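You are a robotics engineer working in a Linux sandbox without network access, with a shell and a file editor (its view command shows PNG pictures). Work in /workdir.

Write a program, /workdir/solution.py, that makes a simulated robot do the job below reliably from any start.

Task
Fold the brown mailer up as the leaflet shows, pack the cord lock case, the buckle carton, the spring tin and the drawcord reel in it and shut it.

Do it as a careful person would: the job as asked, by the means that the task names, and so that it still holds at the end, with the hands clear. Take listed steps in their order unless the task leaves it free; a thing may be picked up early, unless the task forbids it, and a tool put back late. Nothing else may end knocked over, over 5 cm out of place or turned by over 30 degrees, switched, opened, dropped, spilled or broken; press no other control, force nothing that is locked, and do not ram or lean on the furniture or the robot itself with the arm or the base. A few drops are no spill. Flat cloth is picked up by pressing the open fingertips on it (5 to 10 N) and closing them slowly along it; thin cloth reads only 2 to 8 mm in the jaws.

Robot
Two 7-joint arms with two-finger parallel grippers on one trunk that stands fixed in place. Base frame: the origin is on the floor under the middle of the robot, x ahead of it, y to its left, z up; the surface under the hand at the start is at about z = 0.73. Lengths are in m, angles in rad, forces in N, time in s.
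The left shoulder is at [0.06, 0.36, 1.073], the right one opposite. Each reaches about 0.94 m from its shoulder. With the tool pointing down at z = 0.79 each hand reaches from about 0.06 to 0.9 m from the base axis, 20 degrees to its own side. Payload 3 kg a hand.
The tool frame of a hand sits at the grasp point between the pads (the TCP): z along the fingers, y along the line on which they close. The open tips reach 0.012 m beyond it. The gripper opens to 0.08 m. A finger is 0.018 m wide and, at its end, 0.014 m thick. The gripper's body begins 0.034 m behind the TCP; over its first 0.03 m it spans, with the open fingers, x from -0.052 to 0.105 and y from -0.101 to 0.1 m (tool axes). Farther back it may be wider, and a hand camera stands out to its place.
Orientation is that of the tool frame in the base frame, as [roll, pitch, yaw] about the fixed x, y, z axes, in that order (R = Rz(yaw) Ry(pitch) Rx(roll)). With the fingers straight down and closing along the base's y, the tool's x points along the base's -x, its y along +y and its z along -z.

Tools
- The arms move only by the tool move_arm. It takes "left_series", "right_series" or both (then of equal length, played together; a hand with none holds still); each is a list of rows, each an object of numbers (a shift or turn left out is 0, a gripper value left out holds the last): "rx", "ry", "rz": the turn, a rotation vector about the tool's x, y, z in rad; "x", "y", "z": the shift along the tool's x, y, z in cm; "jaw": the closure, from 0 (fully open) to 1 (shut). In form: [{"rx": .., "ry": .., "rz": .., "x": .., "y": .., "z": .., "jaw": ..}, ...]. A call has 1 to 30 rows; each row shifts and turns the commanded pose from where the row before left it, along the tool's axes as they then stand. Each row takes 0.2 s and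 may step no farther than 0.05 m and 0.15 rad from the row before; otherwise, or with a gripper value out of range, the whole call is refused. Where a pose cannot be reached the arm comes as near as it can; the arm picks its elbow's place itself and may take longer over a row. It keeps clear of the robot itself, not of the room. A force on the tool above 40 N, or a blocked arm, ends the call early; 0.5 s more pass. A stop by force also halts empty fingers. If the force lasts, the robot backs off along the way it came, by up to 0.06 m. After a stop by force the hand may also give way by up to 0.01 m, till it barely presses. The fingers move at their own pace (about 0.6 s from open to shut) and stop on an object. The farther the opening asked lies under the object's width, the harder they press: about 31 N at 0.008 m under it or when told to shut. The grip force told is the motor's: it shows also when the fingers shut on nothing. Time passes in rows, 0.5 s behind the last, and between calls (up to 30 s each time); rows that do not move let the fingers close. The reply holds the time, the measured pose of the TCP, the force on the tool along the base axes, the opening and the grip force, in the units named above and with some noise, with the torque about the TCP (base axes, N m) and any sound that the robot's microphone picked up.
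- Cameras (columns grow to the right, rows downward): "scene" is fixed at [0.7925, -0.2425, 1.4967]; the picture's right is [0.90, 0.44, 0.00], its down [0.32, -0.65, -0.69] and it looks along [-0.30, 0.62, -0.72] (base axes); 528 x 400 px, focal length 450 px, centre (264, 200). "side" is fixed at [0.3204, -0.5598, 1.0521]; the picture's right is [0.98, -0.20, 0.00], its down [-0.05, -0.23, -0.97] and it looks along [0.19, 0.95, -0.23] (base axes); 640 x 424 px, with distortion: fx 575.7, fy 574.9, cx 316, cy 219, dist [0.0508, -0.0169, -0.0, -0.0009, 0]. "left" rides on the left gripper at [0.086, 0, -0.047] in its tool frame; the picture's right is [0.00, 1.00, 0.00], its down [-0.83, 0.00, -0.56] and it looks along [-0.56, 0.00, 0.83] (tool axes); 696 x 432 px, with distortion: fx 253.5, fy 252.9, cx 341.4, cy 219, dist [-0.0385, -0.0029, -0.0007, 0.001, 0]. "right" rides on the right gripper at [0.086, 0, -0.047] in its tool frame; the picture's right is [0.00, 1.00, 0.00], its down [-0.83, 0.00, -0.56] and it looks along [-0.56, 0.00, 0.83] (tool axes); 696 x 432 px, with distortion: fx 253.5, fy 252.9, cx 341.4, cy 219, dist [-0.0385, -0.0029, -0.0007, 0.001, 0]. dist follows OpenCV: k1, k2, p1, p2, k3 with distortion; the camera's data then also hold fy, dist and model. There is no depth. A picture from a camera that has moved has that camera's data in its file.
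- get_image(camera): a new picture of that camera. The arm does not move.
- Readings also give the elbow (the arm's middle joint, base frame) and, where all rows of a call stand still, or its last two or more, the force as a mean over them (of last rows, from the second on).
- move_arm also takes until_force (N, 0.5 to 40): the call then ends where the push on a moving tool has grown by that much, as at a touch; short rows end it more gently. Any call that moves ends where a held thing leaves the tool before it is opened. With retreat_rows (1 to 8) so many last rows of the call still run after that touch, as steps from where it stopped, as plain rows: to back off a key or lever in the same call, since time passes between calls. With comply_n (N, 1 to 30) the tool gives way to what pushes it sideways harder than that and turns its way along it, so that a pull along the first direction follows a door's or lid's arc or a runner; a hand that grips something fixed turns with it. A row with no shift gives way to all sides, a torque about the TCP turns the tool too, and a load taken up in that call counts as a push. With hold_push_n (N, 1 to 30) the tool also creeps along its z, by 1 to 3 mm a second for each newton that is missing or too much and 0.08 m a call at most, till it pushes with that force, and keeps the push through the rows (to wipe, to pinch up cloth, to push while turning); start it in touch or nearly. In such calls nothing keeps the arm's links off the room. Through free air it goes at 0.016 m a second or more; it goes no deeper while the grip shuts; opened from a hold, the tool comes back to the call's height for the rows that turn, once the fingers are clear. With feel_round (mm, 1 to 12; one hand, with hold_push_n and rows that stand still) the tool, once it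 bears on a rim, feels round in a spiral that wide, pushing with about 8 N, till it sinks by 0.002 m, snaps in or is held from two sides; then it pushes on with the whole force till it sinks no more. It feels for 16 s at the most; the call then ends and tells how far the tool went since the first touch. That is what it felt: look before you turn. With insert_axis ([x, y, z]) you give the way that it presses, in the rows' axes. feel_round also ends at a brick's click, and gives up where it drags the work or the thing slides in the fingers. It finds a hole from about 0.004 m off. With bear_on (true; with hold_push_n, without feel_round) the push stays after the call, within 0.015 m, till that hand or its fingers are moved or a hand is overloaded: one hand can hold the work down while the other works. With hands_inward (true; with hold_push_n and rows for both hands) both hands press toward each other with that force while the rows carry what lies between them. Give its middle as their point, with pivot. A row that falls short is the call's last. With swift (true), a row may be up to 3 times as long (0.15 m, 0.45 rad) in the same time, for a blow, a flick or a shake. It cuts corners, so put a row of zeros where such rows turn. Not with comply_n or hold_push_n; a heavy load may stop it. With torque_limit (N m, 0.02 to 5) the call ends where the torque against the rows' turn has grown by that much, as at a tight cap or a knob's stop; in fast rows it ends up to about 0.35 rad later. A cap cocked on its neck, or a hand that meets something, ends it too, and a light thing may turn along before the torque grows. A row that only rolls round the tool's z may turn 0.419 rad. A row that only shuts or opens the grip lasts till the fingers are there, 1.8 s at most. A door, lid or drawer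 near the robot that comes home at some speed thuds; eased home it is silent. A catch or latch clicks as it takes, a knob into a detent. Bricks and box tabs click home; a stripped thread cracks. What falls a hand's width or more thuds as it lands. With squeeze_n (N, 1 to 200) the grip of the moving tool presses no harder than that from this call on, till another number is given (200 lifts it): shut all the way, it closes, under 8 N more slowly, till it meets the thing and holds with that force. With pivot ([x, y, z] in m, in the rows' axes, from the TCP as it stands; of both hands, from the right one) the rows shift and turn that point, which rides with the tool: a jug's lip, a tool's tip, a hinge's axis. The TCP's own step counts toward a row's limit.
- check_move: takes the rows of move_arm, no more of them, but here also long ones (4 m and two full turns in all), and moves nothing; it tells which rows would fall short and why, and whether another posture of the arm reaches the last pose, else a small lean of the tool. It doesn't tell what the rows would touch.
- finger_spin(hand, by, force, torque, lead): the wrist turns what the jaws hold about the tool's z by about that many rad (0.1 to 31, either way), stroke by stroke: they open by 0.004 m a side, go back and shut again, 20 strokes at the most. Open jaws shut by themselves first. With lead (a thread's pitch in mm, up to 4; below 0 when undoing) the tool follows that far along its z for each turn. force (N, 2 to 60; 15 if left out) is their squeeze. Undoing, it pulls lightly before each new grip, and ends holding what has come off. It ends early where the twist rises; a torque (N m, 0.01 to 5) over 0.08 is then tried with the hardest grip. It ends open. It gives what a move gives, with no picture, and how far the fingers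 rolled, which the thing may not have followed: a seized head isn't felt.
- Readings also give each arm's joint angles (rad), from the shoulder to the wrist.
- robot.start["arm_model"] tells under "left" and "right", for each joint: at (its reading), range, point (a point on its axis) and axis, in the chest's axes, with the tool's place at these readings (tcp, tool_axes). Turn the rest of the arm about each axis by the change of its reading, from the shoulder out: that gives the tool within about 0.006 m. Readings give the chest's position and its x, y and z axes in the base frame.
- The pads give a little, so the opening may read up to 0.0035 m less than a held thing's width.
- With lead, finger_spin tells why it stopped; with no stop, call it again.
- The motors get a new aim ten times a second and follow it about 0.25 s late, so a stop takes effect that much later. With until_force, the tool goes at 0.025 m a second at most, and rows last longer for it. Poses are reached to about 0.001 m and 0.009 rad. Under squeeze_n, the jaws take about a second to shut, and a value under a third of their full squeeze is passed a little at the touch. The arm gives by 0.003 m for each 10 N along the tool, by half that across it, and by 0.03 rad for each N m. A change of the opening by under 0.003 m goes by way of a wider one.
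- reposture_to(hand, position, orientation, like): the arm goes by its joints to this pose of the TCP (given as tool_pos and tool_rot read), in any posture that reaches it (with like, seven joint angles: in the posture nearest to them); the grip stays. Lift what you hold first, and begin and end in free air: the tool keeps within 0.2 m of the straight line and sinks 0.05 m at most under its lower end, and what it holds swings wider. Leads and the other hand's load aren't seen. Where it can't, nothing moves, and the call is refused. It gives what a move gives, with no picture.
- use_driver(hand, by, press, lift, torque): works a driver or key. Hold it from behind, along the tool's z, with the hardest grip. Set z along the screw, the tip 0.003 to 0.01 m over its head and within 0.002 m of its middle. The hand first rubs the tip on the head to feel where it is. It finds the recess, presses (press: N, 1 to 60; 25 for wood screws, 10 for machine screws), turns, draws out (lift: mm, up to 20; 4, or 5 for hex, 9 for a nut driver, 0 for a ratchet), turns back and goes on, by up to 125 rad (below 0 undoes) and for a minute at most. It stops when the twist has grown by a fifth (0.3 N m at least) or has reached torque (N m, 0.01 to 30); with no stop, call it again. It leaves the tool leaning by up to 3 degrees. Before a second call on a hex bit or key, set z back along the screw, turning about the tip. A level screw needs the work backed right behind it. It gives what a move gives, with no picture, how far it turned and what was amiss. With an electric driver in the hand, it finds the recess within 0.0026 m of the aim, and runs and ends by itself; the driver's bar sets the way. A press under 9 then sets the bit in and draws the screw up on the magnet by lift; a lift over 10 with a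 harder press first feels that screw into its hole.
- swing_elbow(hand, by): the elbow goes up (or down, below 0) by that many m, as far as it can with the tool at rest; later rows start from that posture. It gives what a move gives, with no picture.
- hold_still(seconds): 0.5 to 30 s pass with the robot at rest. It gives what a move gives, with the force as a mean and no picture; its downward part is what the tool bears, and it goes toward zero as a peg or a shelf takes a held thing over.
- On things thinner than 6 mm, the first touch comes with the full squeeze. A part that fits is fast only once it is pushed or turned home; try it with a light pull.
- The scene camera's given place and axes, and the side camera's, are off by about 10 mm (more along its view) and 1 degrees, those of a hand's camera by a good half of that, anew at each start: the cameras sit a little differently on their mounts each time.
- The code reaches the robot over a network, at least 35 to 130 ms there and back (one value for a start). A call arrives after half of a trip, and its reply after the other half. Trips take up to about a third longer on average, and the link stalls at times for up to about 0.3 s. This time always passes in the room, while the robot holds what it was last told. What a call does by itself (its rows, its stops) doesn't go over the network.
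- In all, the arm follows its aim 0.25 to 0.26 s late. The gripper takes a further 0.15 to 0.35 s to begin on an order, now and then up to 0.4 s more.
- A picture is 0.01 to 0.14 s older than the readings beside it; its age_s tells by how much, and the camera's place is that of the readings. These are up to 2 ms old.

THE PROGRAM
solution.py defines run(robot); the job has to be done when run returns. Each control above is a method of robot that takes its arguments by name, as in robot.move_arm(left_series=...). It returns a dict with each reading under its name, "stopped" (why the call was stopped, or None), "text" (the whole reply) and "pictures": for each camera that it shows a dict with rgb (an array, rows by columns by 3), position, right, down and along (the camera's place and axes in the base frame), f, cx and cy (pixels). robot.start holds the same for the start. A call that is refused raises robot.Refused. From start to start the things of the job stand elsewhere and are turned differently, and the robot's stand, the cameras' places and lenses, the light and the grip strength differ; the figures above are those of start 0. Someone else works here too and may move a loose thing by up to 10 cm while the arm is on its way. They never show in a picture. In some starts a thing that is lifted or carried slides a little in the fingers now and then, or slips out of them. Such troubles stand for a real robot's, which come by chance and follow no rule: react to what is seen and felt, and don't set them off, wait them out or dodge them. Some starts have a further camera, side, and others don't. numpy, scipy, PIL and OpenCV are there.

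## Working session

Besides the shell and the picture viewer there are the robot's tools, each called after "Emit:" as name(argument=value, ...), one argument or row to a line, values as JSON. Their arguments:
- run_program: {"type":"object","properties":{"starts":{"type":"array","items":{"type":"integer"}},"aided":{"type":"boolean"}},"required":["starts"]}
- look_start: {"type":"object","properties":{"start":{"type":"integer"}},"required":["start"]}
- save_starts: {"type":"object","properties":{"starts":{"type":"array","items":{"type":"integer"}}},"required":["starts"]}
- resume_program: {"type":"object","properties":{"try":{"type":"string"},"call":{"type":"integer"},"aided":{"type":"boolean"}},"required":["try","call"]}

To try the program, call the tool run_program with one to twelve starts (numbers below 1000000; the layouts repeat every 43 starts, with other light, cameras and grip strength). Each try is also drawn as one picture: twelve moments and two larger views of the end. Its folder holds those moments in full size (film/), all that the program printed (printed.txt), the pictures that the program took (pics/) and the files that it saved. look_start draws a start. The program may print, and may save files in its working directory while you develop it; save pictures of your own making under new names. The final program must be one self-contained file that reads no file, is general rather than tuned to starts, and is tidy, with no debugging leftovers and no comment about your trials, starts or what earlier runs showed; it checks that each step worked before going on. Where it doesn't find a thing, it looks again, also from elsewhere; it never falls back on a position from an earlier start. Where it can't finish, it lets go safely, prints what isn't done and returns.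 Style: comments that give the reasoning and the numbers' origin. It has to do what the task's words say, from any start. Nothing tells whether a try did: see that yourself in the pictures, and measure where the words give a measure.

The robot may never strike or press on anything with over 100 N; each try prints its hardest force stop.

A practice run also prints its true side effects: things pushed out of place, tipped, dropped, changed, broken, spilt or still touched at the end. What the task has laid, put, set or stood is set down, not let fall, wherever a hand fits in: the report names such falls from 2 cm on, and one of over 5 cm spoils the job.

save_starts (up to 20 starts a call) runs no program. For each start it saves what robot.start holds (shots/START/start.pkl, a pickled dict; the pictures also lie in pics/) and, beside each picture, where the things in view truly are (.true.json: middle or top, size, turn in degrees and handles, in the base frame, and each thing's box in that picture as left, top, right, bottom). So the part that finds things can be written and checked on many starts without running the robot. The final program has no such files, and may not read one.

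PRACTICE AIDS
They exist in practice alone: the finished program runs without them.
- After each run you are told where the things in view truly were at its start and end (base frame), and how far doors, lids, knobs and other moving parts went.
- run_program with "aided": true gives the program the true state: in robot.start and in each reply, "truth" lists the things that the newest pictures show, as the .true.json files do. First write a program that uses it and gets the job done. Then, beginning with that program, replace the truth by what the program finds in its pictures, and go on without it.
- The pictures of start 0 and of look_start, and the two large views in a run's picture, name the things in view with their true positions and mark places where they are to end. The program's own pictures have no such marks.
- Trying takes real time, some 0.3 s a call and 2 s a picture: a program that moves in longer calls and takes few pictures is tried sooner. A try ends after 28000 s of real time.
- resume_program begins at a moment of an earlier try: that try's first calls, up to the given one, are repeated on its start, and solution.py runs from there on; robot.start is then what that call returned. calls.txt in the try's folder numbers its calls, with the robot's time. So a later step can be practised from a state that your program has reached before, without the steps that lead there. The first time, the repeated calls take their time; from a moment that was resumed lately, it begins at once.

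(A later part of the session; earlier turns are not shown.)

```bash
cd /workdir; cat src/d_arm.py
```

```text
# ---------------------------------------------------------------- the arms

OTHER = {'left': 'right', 'right': 'left'}
SIDE = {'left': -1, 'right': 1}  # the side of the mailer that each hand works on
TIP = 12.2  # the fingertips reach this far beyond the TCP; they are 18 wide and 13.5 thick

# The hand as balls in the tool frame (x, y, z, radius): body, camera, wrist and, last, three for the fingers.
HAND = np.array([(0, y, z, r) for y in (-78, -40, 0, 40, 78) for z, r in ((-54, 26), (-78, 31))]
                + [(94, 0, -59, 22), (60, 0, -78, 12), (-40, 0, -60, 22), (0, -68, -122, 30), (0, 90, -100, 20)]
                + [(0, 0, -125, 48), (0, 0, -170, 50), (0, 0, -215, 55), (0, 0, -250, 50)]
                + [(0, 0, -8, 22), (0, -45, -12, 22), (0, 45, -12, 22)], float)
# The balls on the arm: three on its column, two on its shoulder, then upper arm, elbow, forearm and wrist.
LINK_RADII = vec(85, 72, 72, 72, 72, 70, 70, 85, 80, 65, 60, 50, 55, 55, 45, 45, 60)
UPPER_ARM, WRIST, FLANGE, FINGERS = 5, 12, 17, -3  # where these parts begin among an arm's balls


def hand_balls(p, R):
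    return p[:, None] + HAND[:, :3] @ R.transpose(0, 2, 1), HAND[:, 3]


def some(balls, first, end):
    return balls[0][:, first:end], balls[1][first:end]


def damped_step(Jt, error):
    return (Jt @ np.linalg.solve(Jt.transpose(0, 2, 1) @ Jt + 4e-4 * np.eye(6), error[:, :, None]))[:, :, 0]


class Arm:
    """One arm's kinematics in the base frame, for many postures (rows of joint angles) at once."""

    def __init__(self, model, chest, chest_axes):
        C = np.array(chest_axes).T
        self.zero = np.array(model['at'])
        self.low, self.high = np.array(model['range']).T
        self.points, self.tcp = ((np.array(model[key]) @ C.T + chest) * 1000 for key in ('point', 'tcp'))
        self.axes = np.array([unit(C @ axis) for axis in model['axis']])
        self.tool = Rotation.from_matrix(C @ np.array(model['tool_axes']).T).as_matrix()
        self.skew = np.array([np.cross(np.eye(3), axis) for axis in self.axes])

    def forward(self, q):
        """The tool's position and axes, and each joint's point and axis."""
        angles = (q - self.zero)[:, :, None, None]
        turns = np.eye(3) + np.sin(angles) * self.skew + (1 - np.cos(angles)) * (self.skew @ self.skew)
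        R, t, points, directions = np.broadcast_to(np.eye(3), (len(q), 3, 3)), np.zeros((len(q), 3)), [], []
        for i in range(7):
            points.append(R @ self.points[i] + t)
            directions.append(R @ self.axes[i])
            R = R @ turns[:, i]
            t = points[-1] - R @ self.points[i]
        return R @ self.tcp + t, R @ self.tool, np.stack(points, 1), np.stack(directions, 1)

    def solve(self, q, p, R, rounds=4):
        """Damped least squares toward the pose; returns the postures and how far each stays off (mm)."""
        for k in range(rounds + 1):
            at, turned, points, directions = self.forward(q)
            error = np.hstack([(p - at) / 1000, Rotation.from_matrix(R @ turned.transpose(0, 2, 1)).as_rotvec()])
            if k == rounds or np.abs(error).max() < 2e-4:
                break
            Jt = np.concatenate([np.cross(directions, (at[:, None] - points) / 1000), directions], 2)
            change = damped_step(Jt, error)
            # A joint at the end of its range is left out, so that the others make up for it.
            stuck = np.where(change > 0, q >= self.high, q <= self.low)
            if stuck.any():
                change = damped_step(Jt * ~stuck[:, :, None], error)
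            q = np.clip(q + change / np.maximum(1, 2 * np.abs(change).max(1, keepdims=True)), self.low, self.high)
        return q, 1000 * np.linalg.norm(error[:, :3], axis=1) + 100 * np.linalg.norm(error[:, 3:], axis=1)

    def postures(self, p, R):
        """Different postures that reach the pose, from seeds with the elbow swung round and the wrist turned."""
        x, y, _ = p - self.points[0]
        bearing = np.arctan2(y, x) * self.axes[0][2]
        seeds = [[bearing + swing, 0.3, -0.8 * swing, 2.0, 0, 0.8, wrist]
                 for swing in np.arange(-1.6, 1.7, 0.4) for wrist in (-2.9, -0.8, 1.3)]
        q, error = self.solve(np.clip(seeds, self.low, self.high), p, R, 25)
        kept = []
        for posture in q[error < 0.5]:
            if all(np.abs(posture - other).max() > 0.15 for other in kept):
                kept.append(posture)
        return np.array(kept).reshape(-1, 7)

    def balls(self, q):
        """The arm's links, from the shoulder on, and the hand."""
        p, R, points, directions = self.forward(q.reshape(-1, 7))
        shoulder, elbow, wrist = points[:, 1], points[:, 3], points[:, 5]
        forearm = directions[:, 4] * np.sign(np.sum(directions[:, 4] * (wrist - elbow), 1))[:, None]
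        links = [shoulder - below * Z for below in (290, 200, 110)] + [shoulder + s * directions[:, 1] for s in (-65, 65)]
        links += [(shoulder + points[:, 2]) / 2, points[:, 2], elbow + 45 * directions[:, 3], elbow - 45 * directions[:, 3],
                  wrist - 280 * forearm, wrist - 200 * forearm, wrist - 170 * forearm - 55 * directions[:, 5]]
        links += [wrist - back * forearm + aside * directions[:, 5] for back in (0, 100) for aside in (-55, 55)] + [wrist]
        centres, radii = hand_balls(p, R)
        return np.concatenate([np.stack(links, 1), centres], 1), np.r_[LINK_RADII, radii]

    def own_clearance(self, balls):
        """The least distance from the trunk, of the links from the table and of the hand from the shoulder."""
        centres, radii = balls
        trunk = np.hypot(centres[:, :, 0] + 30, centres[:, :, 1]) - 40 - radii
        table = centres[:, :, 2] - TABLE - 20 - radii
        shoulder = np.linalg.norm(centres - vec(*self.points[0, :2], 1000), axis=2) - 90 - radii
        return np.hstack([trunk[:, UPPER_ARM:], table[:, UPPER_ARM:FLANGE], shoulder[:, WRIST:]]).min(1)


UNREACHABLE = 150  # the cost of a way that no posture can follow


def passed(start, goal):
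    """The postures that a swing passes, for each row of starts and goals."""
    return start[:, None] + (goal - start)[:, None] * np.linspace(0.06, 0.94, 19)[:, None]


class Hands:
    """Moves the hands along waypoints, which are given in each hand's own frame of work."""

    def __init__(self, robot):
        self.robot, self.reply = robot, robot.start
        start = robot.start
        self.arm = {hand: Arm(start['arm_model'][hand], start['chest position'], start['chest axes']) for hand in OTHER}
        # Rows are steps from the commanded pose, so that pose is kept track of.
        self.aim = {hand: self.measured(hand) for hand in OTHER}
        self.came_from = dict(self.aim)  # where the last swing ended: a way out if the hand is held up
        self.frame = {hand: (np.eye(3), TABLE * Z) for hand in OTHER}
        self.room = None
        self.high = 200  # the height at which the hands travel
        self.gripped_at = dict.fromkeys(OTHER, np.inf)  # the height at which the jaws last gripped
        self.clicks = 0
        self.shunned = {hand: [] for hand in OTHER}  # postures in which the arm was held up

    # ---- readings

    def measured(self, hand):
        return (np.array(self.reply[hand + '_tool_pos']) * 1000,
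                Rotation.from_euler('xyz', self.reply[hand + '_tool_rot']).as_matrix())

    def joints(self, hand):
        return np.array([self.reply[hand + '_joint angles']])

    def balls(self, hand):
        return self.arm[hand].balls(self.joints(hand))

    def width(self, hand):
        return self.reply[hand + '_width'] * 1000

    def force(self, hand):
        return self.frame[hand][0].T @ self.reply[hand + '_ft_force']

    def to_base(self, hand, waypoint):
        R, t = self.frame[hand]
        return t + R @ waypoint[0], R @ waypoint[1]

    def to_frame(self, hand, pose):
        R, t = self.frame[hand]
        return R.T @ (pose[0] - t), R.T @ pose[1]

    def pose(self, hand):
        return self.to_frame(hand, self.aim[hand])

    def short(self, hand):
        """How far the hand is held back from its commanded place."""
        return self.to_frame(hand, self.measured(hand))[0] - self.pose(hand)[0]

    def set_frame(self, hand, place):
        self.frame[hand] = rot(Z, place['yaw']), vec(place['x'], place['y'], TABLE)

    # ---- straight moves

    def rows(self, ways, step, turn):
        """For each row: the number of the waypoint it leads to, each hand's row, and where the hands then are."""
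        rows, at = [], {hand: self.aim[hand] for hand in ways}
        for number, waypoints in enumerate(zip(*ways.values())):
            goals = [self.to_base(hand, waypoint) for hand, waypoint in zip(ways, waypoints)]
            count = max(len(between(at[hand], goal, step, turn)) for hand, goal in zip(ways, goals))
            for poses in zip(*[between(at[hand], goal, step, turn, count) for hand, goal in zip(ways, goals)]):
                row = {}
                for hand, waypoint, pose in zip(ways, waypoints, poses):
                    (p, R), at[hand] = at[hand], pose
                    values = np.r_[R.T @ (pose[0] - p) / 10, Rotation.from_matrix(R.T @ pose[1]).as_rotvec()]
                    row[hand] = dict(zip(('x', 'y', 'z', 'rx', 'ry', 'rz'), values.tolist()))
                    if len(waypoint) > 2 and waypoint[2] is not None:
                        row[hand]['jaw'] = float(np.clip(1 - waypoint[2] / 80, 0, 1))
                rows.append((number, row, dict(at)))
        return rows

    def together(self, ways, step=45, turn=0.145, again=2, **options):
        """Moves each given hand along its way, at most step mm and turn rad to a row."""
        rows = self.rows(ways, step, turn)
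        for first in range(0, len(rows), 30):
            part = rows[first:first + 30]
            if 'left' in ways and self.room:
                self.keep_elbow_off_wall([at['left'] for _, _, at in part])
            self.reply = self.robot.move_arm(**{hand + '_series': [row[hand] for _, row, _ in part] for hand in ways},
                                             **options)
            self.clicks += self.reply['text'].count('click')
            self.aim.update(part[-1][2])
            if self.reply['stopped']:
                return self.after_stop(ways, part, step, turn, again, options)
        for hand in ways:
            if np.linalg.norm(self.short(hand)) > 17:
                self.take_aim(ways)
                self.shun([hand])
                raise Trouble(f'the {hand} hand fell short')

    def keep_elbow_off_wall(self, poses):
        """The elbow drifts as the hand moves. Where it would meet the wall, it is first swung up and away."""
        for _ in range(6):
            series = [self.joints('left')]
            for pose in poses:
                series.append(self.arm['left'].solve(series[-1], *pose)[0])
            clearance = self.room.clearance(some(self.arm['left'].balls(np.vstack(series)), UPPER_ARM, WRIST))
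            if clearance.min() > min(3, clearance[0] - 1):
                return
            self.reply = self.robot.swing_elbow(hand='left', by=0.012)
        self.shun(['left'])
        raise Trouble('the left elbow would meet the wall')

    def shun(self, hands):
        for hand in hands:
            self.shunned[hand].append(self.joints(hand))

    def take_aim(self, hands):
        self.aim.update({hand: self.measured(hand) for hand in hands})

    def after_stop(self, ways, part, step, turn, again, options):
        """A stop sets the commanded poses to where the hands are. A jolt passes, so the move is taken up again."""
        why, meant = self.reply['stopped'], dict(self.aim)
        self.take_aim(OTHER)
        if 'blocked' in why:
            self.shun(ways)
        # Card that gives way in the jaws is reported as having left them.
        gave_way = 'left the tool' in why and all(self.width(hand) > 1.5 for hand in OTHER if f'{hand} hand' in why)
        if not (again > 0 and 'force' in why or again > -4 and gave_way):
            raise Trouble(why)
        row = re.search(r'row (\d+)', why)
        number = min(part[:int(row[1])] if row else part,
                     key=lambda row: sum(np.linalg.norm(row[2][hand][0] - self.aim[hand][0]) for hand in ways))[0]
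        for hand in set(OTHER) - set(ways):
            if np.linalg.norm(meant[hand][0] - self.aim[hand][0]) > 3:
                self.go(hand, [self.to_frame(hand, meant[hand])], step=4, again=0)
        self.together({hand: way[number:] for hand, way in ways.items()}, step, turn, again - 1, **options)

    def go(self, hand, way, **options):
        self.together({hand: way}, **options)

    def grip(self, hand, opening, squeeze=200):
        self.go(hand, [(*self.pose(hand), opening)], squeeze_n=squeeze)
        self.gripped_at[hand] = self.pose(hand)[0][2]

    def shift(self, hand, *shifts, **options):
        p, R = self.pose(hand)
        self.go(hand, [(p + shift, R) for shift in np.cumsum(shifts, axis=0)], **options)

    def press(self, hand, newtons):
        """Sinks till the hand bears on the work with about this force; the arm gives by 1 mm for each 3 N or so."""
        for _ in range(4):
            missing = newtons - self.force(hand)[2]
            depth = min(5, missing / 3.3, 12 - self.short(hand)[2])
            if depth < 1:
                return
            self.shift(hand, -depth * Z, 0 * Z, step=2)

    def rise(self, hand):
        """Straight up, and upright once it is clear: leaning, the wrist might come too near the shoulder."""
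        p, R = self.pose(hand)
        if p[2] < self.high - 1:
            way = [(vec(p[0], p[1], min(p[2] + 45, self.high)), R), self.over((p, R))]
            try:
                self.go(hand, way)
            except Trouble:
                self.go(hand, way[1:] if self.give_way(OTHER[hand]) else [self.to_frame(hand, self.came_from[hand])])

    def give_way(self, hand):
        """If the hand is aloft and near the other arm, it moves off by 100 mm; tells whether it did."""
        (ours, radii), (theirs, sizes) = self.balls(hand), self.balls(OTHER[hand])
        apart = ours[0, WRIST:, None] - theirs[0]
        gaps = np.linalg.norm(apart, axis=2) - radii[WRIST:, None] - sizes
        if gaps.min() > 60 or self.pose(hand)[0][2] < self.high - 20:
            return False
        away = unit(apart.reshape(-1, 3)[gaps.argmin()] * vec(1, 1, 0))
        self.shift(hand, self.frame[hand][0].T @ (100 * away))
        return True

    def wait(self, seconds):
        self.reply = self.robot.hold_still(seconds=seconds)

    # ---- choosing postures
    # Straight moves keep the posture that they begin in, so each way begins with a swing to the
    # posture that follows it best: clear of the joints' limits, the room and the other arm.

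    def over(self, waypoint):
        return vec(*waypoint[0][:2], max(self.high, waypoint[0][2])), upright(waypoint[1])

    def crowding(self, hand, q, others):
        """The cost of coming near anything, for each series of postures."""
        balls = self.arm[hand].balls(q)
        cost = np.maximum(0, 20 - self.arm[hand].own_clearance(balls)) ** 2 / 60
        if self.room:
            # The robot keeps clear of itself, but not of the room.
            clearance = self.room.clearance(some(balls, UPPER_ARM, FINGERS))
            cost += np.maximum(0, 25 - clearance) ** 2 / 60 + UNREACHABLE * (clearance < -5)
        if others:
            # It stops at a gap of 5 mm or less between these balls.
            apart = gap(balls, others)
            cost += np.maximum(0, 40 - apart) ** 2 / 200 + 1.5 * np.maximum(0, 14 - apart)
        return cost.reshape(len(q), -1).max(1)

    def plan(self, hand, way, others=None, leave_room=None):
        """The best series of postures for the way, beginning and ending above it, and its cost.

        others: balls to keep clear of all the way; leave_room: balls that the other arm sweeps afterward.
        """
        arm, at = self.arm[hand], self.to_base(hand, self.over(way[0]))
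        series = [arm.postures(*at)]
        if not len(series[0]):
            return None, np.inf
        cost = np.zeros(len(series[0]))
        ends = []
        for waypoint in [*way, backed_off(way[-1]), self.over(backed_off(way[-1]))]:
            for at in between(at, self.to_base(hand, waypoint), 60, 0.25):
                q, error = arm.solve(series[-1], *at)
                cost = np.maximum(cost, np.where(error > 1, 30 * error, 0))
                series.append(q)
            ends.append(len(series) - 1)
        q, now = np.stack(series, 1), self.joints(hand)
        slack = np.minimum(q - arm.low, arm.high - q).min(1)
        cost += 200 * (np.maximum(0, 0.25 - slack) ** 2).sum(1)
        # A joint that jumps tells of a singular pose; the arm itself tends to keep its third joint near 0.
        cost += 20 * np.maximum(0, np.abs(np.diff(q, axis=1)).max((1, 2)) - 0.45) + 2 * np.abs(q[:, :, 2]).mean(1)
        # With the wrist straight, the elbow has to swing to turn the hand, and it is hard to tell how far.
        cost += 20 * np.maximum(0, 0.3 - np.abs(q[:, :, 5]).min(1))
        cost += 10 * sum(np.abs(q - bad).max(2).min(1) < 0.3 for bad in self.shunned[hand])
        # A crowded swing to the start counts for little, since a detour can be taken.
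        cost += 0.2 * np.abs(q[:, 0] - now).max(1) + np.minimum(4, self.crowding(hand, passed(now, q[:, 0]), others))
        cost += self.crowding(hand, q, others)
        if leave_room:
            cost += self.crowding(hand, q[:, ends[-3], None], leave_room)
        return q[np.argmin(cost)], cost.min()

    def detour(self, hand, goal, others):
        """The postures to swing through: the goal, and before it one raised or turned aside if that gives more room."""
        arm, now, goal = self.arm[hand], self.joints(hand), goal[None]
        direct = self.crowding(hand, passed(now, goal), others)[0]
        if direct < 1.5:
            return goal
        vias = [now[0] + share * (goal - now)[0] + vec(turn, -lift, 0, bend, 0, 0, 0) for share in (0, 0.5, 1)
                for turn in (-0.7, 0, 0.7) for lift in (0, 0.4, 0.8) for bend in (-0.5, 0, 0.4)]
        vias = np.clip(vias, arm.low + 0.1, arm.high - 0.1)
        q = np.hstack([passed(now, vias), vias[:, None], passed(vias, goal)])
        lowest = arm.forward(q.reshape(-1, 7))[0][:, 2].reshape(len(q), -1).min(1) - TABLE
        cost = 1 + self.crowding(hand, q, others) + np.maximum(0, self.high - 30 - lowest)
        if min(direct, cost.min()) > UNREACHABLE:
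            raise Trouble(f'the {hand} arm has no room to swing')
        return goal if direct < cost.min() else np.vstack([vias[np.argmin(cost)], goal])

    def swing(self, hand, way, leave_room=None):
        """Brings the hand above the way's start."""
        self.rise(hand)
        others = self.balls(OTHER[hand])
        series, cost = self.plan(hand, way, others, leave_room)
        if cost > UNREACHABLE:
            raise OutOfReach(f'the {hand} arm cannot reach')
        postures = self.detour(hand, series[0], others)
        for q, p, R in zip(postures, *self.arm[hand].forward(postures)[:2]):
            self.reply = self.robot.reposture_to(hand=hand, position=(p / 1000).tolist(), like=q.tolist(),
                                                 orientation=Rotation.from_matrix(R).as_euler('xyz').tolist())
            self.aim[hand] = self.came_from[hand] = p, R
            if self.reply['stopped']:
                self.take_aim(OTHER)
                raise Trouble(self.reply['stopped'])

    def sweep(self, hand, way):
        """The balls that the arm would sweep along the way."""
        q, _ = self.plan(hand, way)
        return None if q is None else self.arm[hand].balls(q)
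```

```bash
cd /workdir; cat src/a_geo.py src/e_bot.py src/h_run.py
```

```text
import re
from contextlib import suppress

import cv2
import numpy as np
from scipy.spatial.transform import Rotation

# ---------------------------------------------------------------- geometry
# Lengths are in mm and angles in degrees; only the robot's calls use m and rad.
# A pose is (position, rotation matrix); a waypoint may add the jaws' opening.

X, Y, Z = np.eye(3)
TABLE = 730.0


class Trouble(Exception):
    """A step's check failed; the step is let go of and tried again."""


class OutOfReach(Trouble):
    """No posture follows the way; it may help to set the mailer more exactly in its place."""


def vec(*parts):
    return np.array(parts, float)


def sin(angle):
    return np.sin(np.radians(angle))


def cos(angle):
    return np.cos(np.radians(angle))


def wrap(angle):
    return (angle + 180) % 360 - 180


def unit(v):
    return np.asarray(v, float) / np.linalg.norm(v)


def rot(axis, angle):
    x, y, z = unit(axis)
    k = np.array([[0, -z, y], [z, 0, -x], [-y, x, 0]])
    return np.eye(3) + sin(angle) * k + (1 - cos(angle)) * k @ k


def axes(along, closing):
    """Tool axes from the way the fingers point and the line on which they close."""
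    z = unit(along)
    y = unit(closing - z * (closing @ z))
    return np.column_stack([np.cross(y, z), y, z])


def down(camera):
    """Fingers straight down, with the hand's camera on the given side."""
    return axes(-Z, np.cross(-Z, camera))


def lean(toward, angle):
    """Tips the top of the hand toward a level direction."""
    return rot(np.cross(Z, toward), angle)


def upright(R):
    """R, turned the shortest way till the fingers point down, but by 45 degrees at most."""
    axis = np.cross(R[:, 2], -Z)
    size = np.linalg.norm(axis)
    return R if size < 1e-6 else rot(axis, min(45, np.degrees(np.arctan2(size, -R[2, 2])))) @ R


def between(a, b, step, turn, least=1):
    """Evenly spaced poses after a, up to b, at most step mm and turn rad apart."""
    (p, R), (q, Q) = a[:2], b[:2]
    spin = Rotation.from_matrix(R.T @ Q).as_rotvec()
    n = max(least, int(np.ceil(max(np.linalg.norm(q - p) / step, np.linalg.norm(spin) / turn) - 1e-6)))
    return [(p + (q - p) * i / n, R @ Rotation.from_rotvec(spin * i / n).as_matrix()) for i in range(1, n + 1)]


def moved(waypoint, x=0, y=0, z=0):
    return (waypoint[0] + vec(x, y, z), *waypoint[1:])


def backed_off(waypoint):
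    """60 mm back along the fingers, and a little higher."""
    p, R = waypoint[:2]
    return p + 10 * Z - 60 * R[:, 2], R


def on_side(side, way):
    """Waypoints written for the mailer's right side (+1), mirrored for its left (-1)."""
    S = np.diag([side, 1.0, 1.0])
    return [(S @ w[0], S @ w[1] @ np.diag([1.0, side, 1.0]), *w[2:]) for w in way]


def touching(point, R, spot, opening=None):
    """The waypoint at which the hand's own `spot` (tool axes) lies at `point`."""
    return point - R @ vec(*spot), R, opening


def gap(balls, others):
    """The least distance to the other balls, for each set of balls; balls are (centres, radii)."""
    (centres, radii), (places, sizes) = balls, others
    places = places.reshape(-1, 3)
    squares = (centres ** 2).sum(2)[:, :, None] + (places ** 2).sum(1) - 2 * centres @ places.T
    return (np.sqrt(np.maximum(squares, 0)) - radii[:, None] - np.resize(sizes, len(places))).min((1, 2))


# ---------------------------------------------------------------- the mailer
# Mailer frame: origin under the middle of the base, x along the base's long side,
# y toward the lid. The outline was measured in pictures of the flat blank; the card
# is 3 mm thick and its creases lie in its middle plane.

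HALF_CARD = 1.5


def both_halves(half):
    return half + [(-x, y) for x, y in reversed(half)]


def panel_table():
    """name: (panel it hangs on, way out from its crease, crease's distance, flat outline)."""
    panels = {
        'base': (None, -Y, -55.5, both_halves([(93.4, -55.5), (93.4, 55.5)])),
        'front': ('base', -Y, 55.5, both_halves([(0, -102.5), (8, -106), (11, -113), (90, -113), (90, -55.5)])),
        'back': ('base', Y, 55.5, both_halves([(90, 55.5), (90, 113.5)])),
        'lid': ('back', Y, 113.5, both_halves([(82, 113.5), (82, 221.1)])),
        'tuck': ('lid', Y, 221.1, both_halves([(76.7, 221.1), (76.7, 253), (73, 263), (65, 270.5), (55, 272.5)])),
    }
    ear = [(90, 58.5), (140, 58.5), (140, 96), (116, 110), (90, 110.7)]
    inner = [(158.1, 52.3), (213, 49.7), (213, 42), (216, 37), (216, 21), (213, 15)]
    wing = [(82, 115), (100, 124), (110, 133), (120, 146), (130, 163), (130, 197.5), (82, 214.7)]
    for name, s in (('left', -1), ('right', 1)):
        for part, parent, crease, outline in (
                ('front ear', 'front', 90, [(x, -y) for x, y in ear]),
                ('back ear', 'back', 90, ear),
                ('outer wall', 'base', 93.4, [(93.4, -56.5), (151.3, -56.5), (151.3, 56.5), (93.4, 56.5)]),
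                ('wall top', name + ' outer wall', 151.3, [(151.3, -53), (158.1, -53), (158.1, 53), (151.3, 53)]),
                ('inner wall', name + ' wall top', 158.1, inner + [(x, -y) for x, y in reversed(inner)]),
                ('wing', 'lid', 82, wing)):
            panels[f'{name} {part}'] = (parent, s * X, crease, [(s * x, y) for x, y in outline])
    return panels


PANELS = panel_table()


def placed(state):
    """Each panel's rotation and shift from the flat blank to the base frame.

    A state holds the mailer's 'x', 'y' and 'yaw', and the angle of each crease that is bent.
    The base's own angle is how far the lid's weight has rocked it back, about the back crease.
    """
    frames = {None: (rot(Z, state['yaw']), vec(state['x'], state['y'], TABLE))}
    for name, (parent, out, crease, _) in PANELS.items():
        R, t = frames[parent]
        if state.get(name):
            bend, hinge = rot(np.cross(out, Z), state[name]), crease * out + HALF_CARD * Z
            R, t = R @ bend, t + R @ (hinge - bend @ hinge)
        frames[name] = R, t
    del frames[None]
    return frames


def panel_points(spacing=None):
    """Each panel's corners, or points along its edges, on both faces of the card."""
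    points = {}
    for name, (*_, outline) in PANELS.items():
        a = np.array(outline, float)
        if spacing:
            edges = zip(a, np.roll(a, -1, 0))
            a = np.array([p + (q - p) * (i + 0.5) / n for p, q in edges
                          for n in [int(np.linalg.norm(q - p) / spacing)] for i in range(n)])
        points[name] = np.vstack([np.c_[a, np.full(len(a), z)] for z in (0, 2 * HALF_CARD)])
    return points


def in_room(points, state):
    """Points given for each panel, as one array in the base frame."""
    return np.vstack([points[name] @ R.T + t for name, (R, t) in placed(state).items()])


# ---------------------------------------------------------------- hands and eyes together

ROOM = {'x': 0, 'y': 0, 'yaw': 0}  # the base frame, as a frame of work
FITS = 0.6  # a right fit has at least this share of the mailer's outline on an edge in the picture


def distance(a, b):
    return np.hypot(a['x'] - b['x'], a['y'] - b['y'])


def near(a, b, reach, turn):
    return distance(a, b) < reach and abs(wrap(a['yaw'] - b['yaw'])) < turn


def fit_mailer(shots, state, loose, doubt):
    """The state that fits the shots, and how well. The loose creases may be 5 degrees off, those in doubt more."""
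    spread = {**dict.fromkeys(loose, 5), 'x': 12, 'y': 12, 'yaw': 4, **doubt}
    fit = fine_fit(shots, state, spread)
    if doubt or fit[1] < 0.8:
        # A wall that leans toward the camera looks much like one that leans away, so the state that is
        # expected stands unless another fits clearly better.
        other = fine_fit(shots, rough_fit(shots, state, {k: v / 2 for k, v in spread.items()}, 3)[0], spread)
        if other[1] > fit[1] + 0.03 or overlap(shots, other[0]) > overlap(shots, fit[0]) + 60:
            fit = other
    if fit[1] < FITS:
        # Someone may have moved it by 100 mm.
        shifts = range(-120, 121, 30)
        starts = [{**state, 'x': state['x'] + x, 'y': state['y'] + y, 'yaw': state['yaw'] + yaw}
                  for x in shifts for y in shifts for yaw in range(-45, 46, 15)]
        for start in sorted(starts, key=lambda start: -overlap(shots, start))[:3]:
            start = rough_fit(shots, start, {'x': 16, 'y': 16, 'yaw': 8}, 3)[0]
            fit = max(fit, fine_fit(shots, rough_fit(shots, start, spread, 3)[0], spread), key=lambda fit: fit[1])
    return fit


class Bot(Hands):
    """Keeps track of the mailer, the items and what each hand holds."""

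    def __init__(self, robot):
        super().__init__(robot)
        self.mount = {hand: np.zeros(6) for hand in OTHER}
        self.state, self.items, self.holding, self.packed = None, {}, {}, []
        self.settled = set()  # creases that are held in place or hidden, and so no longer looked for
        self.first_place = self.place = None
        self.leeway = 20  # how far the mailer may lie from its place of work

    def shot(self, hand, picture=None):
        picture = picture or self.robot.get_image(camera=hand)['pictures'][hand]
        (p, R), half = self.measured(hand), self.width(hand) / 2
        fingers = [(p + R @ vec(0, side * (half + y), z), radius)
                   for side in (-1, 1) for y, z, radius in ((7, 3, 19), (10, -14, 21), (14, -30, 24))]
        centres, radii = self.balls(OTHER[hand])
        return Shot(picture, self.mount[hand], fingers + list(zip(centres[0], radii)))

    def expect(self, values):
        self.state = {**self.state, **values}
        # A swing may sink by 50 mm, and the fingertips are to pass 20 mm above the card.
        self.high = max(200, in_room(CORNERS, self.state)[:, 2].max() - TABLE + TIP + 70)

    def settle(self, angles):
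        self.expect(angles)
        self.settled.update(angles)

    def loose(self):
        return [name for name in self.state if name in PANELS and name not in self.settled]

    def look(self, hands, doubt=None):
        """Finds the mailer anew with these hands' cameras; their frames of work follow it."""
        state, share = fit_mailer([self.shot(hand) for hand in hands], self.state, self.loose(), doubt or {})
        if share < FITS:
            raise Trouble('the mailer does not look as it should')
        self.expect(state)
        for hand in hands:
            self.set_frame(hand, state)

    def check(self, hand, creases):
        """Looks whether the creases rest as they should; each comes with its usual, least and greatest angle."""
        self.expect({name: angles[0] for name, angles in creases.items()})
        self.look([hand], {name: 30 for name in creases})
        for name, (_, least, greatest) in creases.items():
            if not least < self.state[name] < greatest:
                raise Trouble(f'the {name} stands at {self.state[name]:.0f} degrees')

    def clear_for(self, hand, way):
        """Parks the other hand if it is idle and in the way."""
        other = OTHER[hand]
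        if other not in self.holding and self.plan(hand, way, self.balls(other))[1] > self.plan(hand, way)[1] + 1:
            self.park(other, self.sweep(hand, way))

    def approach(self, hand, way, leave_room=None):
        """Takes the hand to the way's start, with a last look from above it."""
        self.release(hand)
        self.set_frame(hand, self.state)
        self.clear_for(hand, way)
        self.swing(hand, way, leave_room)
        before = self.state
        self.look([hand])
        if not near(before, self.state, 20, 6):
            raise Trouble('the mailer has moved')
        self.go(hand, way[:1])

    def park(self, hand, leave_room=None):
        """Draws the hand back to its own side."""
        self.release(hand)
        self.set_frame(hand, ROOM)
        y = min(480, self.room.wall - 150) if hand == 'left' else -380
        ways = [[(vec(x, y, z), down(camera))] for x, z, camera in ((320, 380, -X), (330, 560, -X), (640, 420, -X))]
        others = self.balls(OTHER[hand])
        self.swing(hand, min(ways, key=lambda way: self.plan(hand, way, others, leave_room)[1]), leave_room)

    def release(self, hand):
        """Takes the push off a held wall, opens and backs off along the fingers."""
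        held = self.holding.pop(hand, None)
        if held:
            p, R = self.pose(hand)
            # A side wall that is not seated uncurls, and would hook on a finger that stayed near.
            opening = 80 if held == 'side wall' else min(80, max(50, self.width(hand) + 14))
            self.go(hand, [(p + 5 * Z, R, opening)] * 4 + [backed_off((p + 5 * Z, R))], step=25)

    def set_down(self, hand):
        """What the jaws hold aloft is lowered to where it was gripped, or till it bears on something."""
        p, R = self.pose(hand)
        if self.width(hand) > 1.5 and self.reply[hand + '_finger_force'] > 5 and p[2] > self.gripped_at[hand] + 10:
            with suppress(Trouble):
                self.go(hand, [(vec(p[0], p[1], self.gripped_at[hand]), R)], step=10, again=0, until_force=8)

    def let_go(self):
        """Frees both hands, whatever they were at."""
        for hand in OTHER:
            try:
                self.set_down(hand)
                if self.pose(hand)[0][2] < self.high - 1:
                    self.holding.setdefault(hand, 'something')
                self.release(hand)
                self.rise(hand)
            except (Trouble, self.robot.Refused):
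                self.take_aim(OTHER)

    def look_from_both_sides(self):
        for hand in OTHER:
            self.set_frame(hand, self.place)
            way = on_side(SIDE[hand], [(vec(200, -10, 310), down(X))])
            self.clear_for(hand, way)
            self.swing(hand, way)
        self.look(OTHER, dict.fromkeys(self.loose(), 30))

    # ---- the items

    def table_area(self):
        return self.room.edge, 950, self.place['y'] - 150, self.room.wall

    def spot(self, name, shots, area):
        """Notes the item's place, if any of the shots shows it."""
        found = [find_item(name, shot, self.room, self.state, area) for shot in shots]
        found = [item for item in found if item]
        if found:
            self.items[name] = max(found, key=lambda item: item['score'])
        return bool(found)

    def search(self, name):
        """Looks for the item from one place after another."""
        self.release('left')
        self.set_frame('left', ROOM)
        x, y = self.room.edge, self.room.wall
        for place, camera in (((x + 130, y - 200), -X), ((x + 300, y - 130), Y), ((x + 300, y - 300), -Y),
                              ((x + 130, y - 450), -X)):
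            way = [(vec(*place, 310), down(camera))]
            self.clear_for('left', way)
            self.swing('left', way)
            if self.spot(name, [self.shot('left')], self.table_area()):
                return
        raise Trouble(f'the {name} is nowhere to be seen')


def survey(bot):
    """Finds the blank, the room and the items, and sets the hand cameras right.

    A camera's offset on its mount turns with the hand, so views from opposite sides tell it.
    """
    shots = [bot.shot(hand) for hand in OTHER]
    blank = find_blank(shots)
    if blank is None:
        raise Trouble('no blank in sight')
    bot.room = Room(shots, blank)
    middle = vec(blank['x'] - 54 * sin(blank['yaw']), blank['y'] + 54 * cos(blank['yaw']), 0)
    middle = np.minimum(middle, vec(min(510, bot.room.foot(middle[1]) - 200), 130, 0))  # within both arms' reach
    for hand, offset, camera in (('right', vec(0, 60, 310), Y), ('right', vec(0, -90, 220), -Y),
                                 ('right', vec(-30, -300, 310), -Y), ('left', vec(0, 90, 220), Y),
                                 ('left', vec(0, -10, 310), -Y)):
        bot.set_frame(hand, ROOM)
        bot.swing(hand, [(middle + offset, down(camera))])
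        shots.append(bot.shot(hand))
    bot.swing('left', [(vec(bot.room.edge + 150, bot.room.wall - 210, 310), down(-X))])
    shots.append(bot.shot('left'))
    blank, share = find_blank(shots[2:]) or blank, 0
    for _ in range(2):
        blank, share = fine_fit(shots, blank, {'x': 50, 'y': 50, 'yaw': 20}, list(bot.mount.values()))
    if share < 0.75:
        for mount in bot.mount.values():
            mount[:] = 0
        raise Trouble('the views of the blank do not agree')
    bot.state, bot.room = blank, Room(shots, blank)
    # The mailer is worked on with its lid away from the robot, 520 mm from the wall: that leaves the left arm
    # and the items their room. The arms have most play 490 mm ahead. Lying flat it needs 335 mm to the leaflet.
    y = bot.room.wall - 520
    foot = bot.room.foot(y + vec(-130, -60, 0, 60, 130)).min()
    x = min(max(490, bot.room.edge + 135), foot - 200)
    bot.place = {'x': x, 'y': y, 'yaw': -90}
    bot.first_place = {**bot.place, 'x': min(max(420, bot.room.edge + 35), foot - 335)}
    for name in ITEMS:
        if not bot.spot(name, [shots[0], shots[-1]], bot.table_area()):
            bot.search(name)


# ---------------------------------------------------------------- the job

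STEPS = [('finding the things', survey),
         ('making room', make_room),
         ('raising the front wall', raise_front),
         ('bending the back crease', tip_up_base),
         ('raising the back wall', raise_back),
         ('folding in the left ears', lambda bot: prepare_side(bot, 'left')),
         ('folding in the right ears', lambda bot: prepare_side(bot, 'right')),
         ('rolling in the right wall', roll_right),
         ('rolling in the left wall', roll_left),
         *[(f'packing the {name}', lambda bot, name=name: pack(bot, name)) for name in PACKING],
         ('bending the tuck', bend_tuck),
         ('bending the left wing', lambda bot: bend_wing(bot, 'left')),
         ('bending the right wing', lambda bot: bend_wing(bot, 'right')),
         ('shutting the lid', shut_lid)]
ATTEMPTS = 6


def achieve(bot, name, step):
    """Tries a step till its checks pass; before each new attempt the hands let go and the mailer is found anew."""
    bot.leeway = 20
    for attempt in range(ATTEMPTS):
        try:
            if attempt and bot.place:
                bot.look_from_both_sides()
            step(bot)
            return True
        except (Trouble, bot.robot.Refused) as trouble:
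            print(f'{name}: {trouble}')
            bot.let_go()
            if isinstance(trouble, OutOfReach):
                bot.leeway = 7
    return False


def run(robot):
    bot = Bot(robot)
    for number, (name, step) in enumerate(STEPS):
        if not achieve(bot, name, step):
            print('Not done:', ', '.join(name for name, _ in STEPS[number:]))
            return
    print('The mailer is folded, packed and shut.')
```

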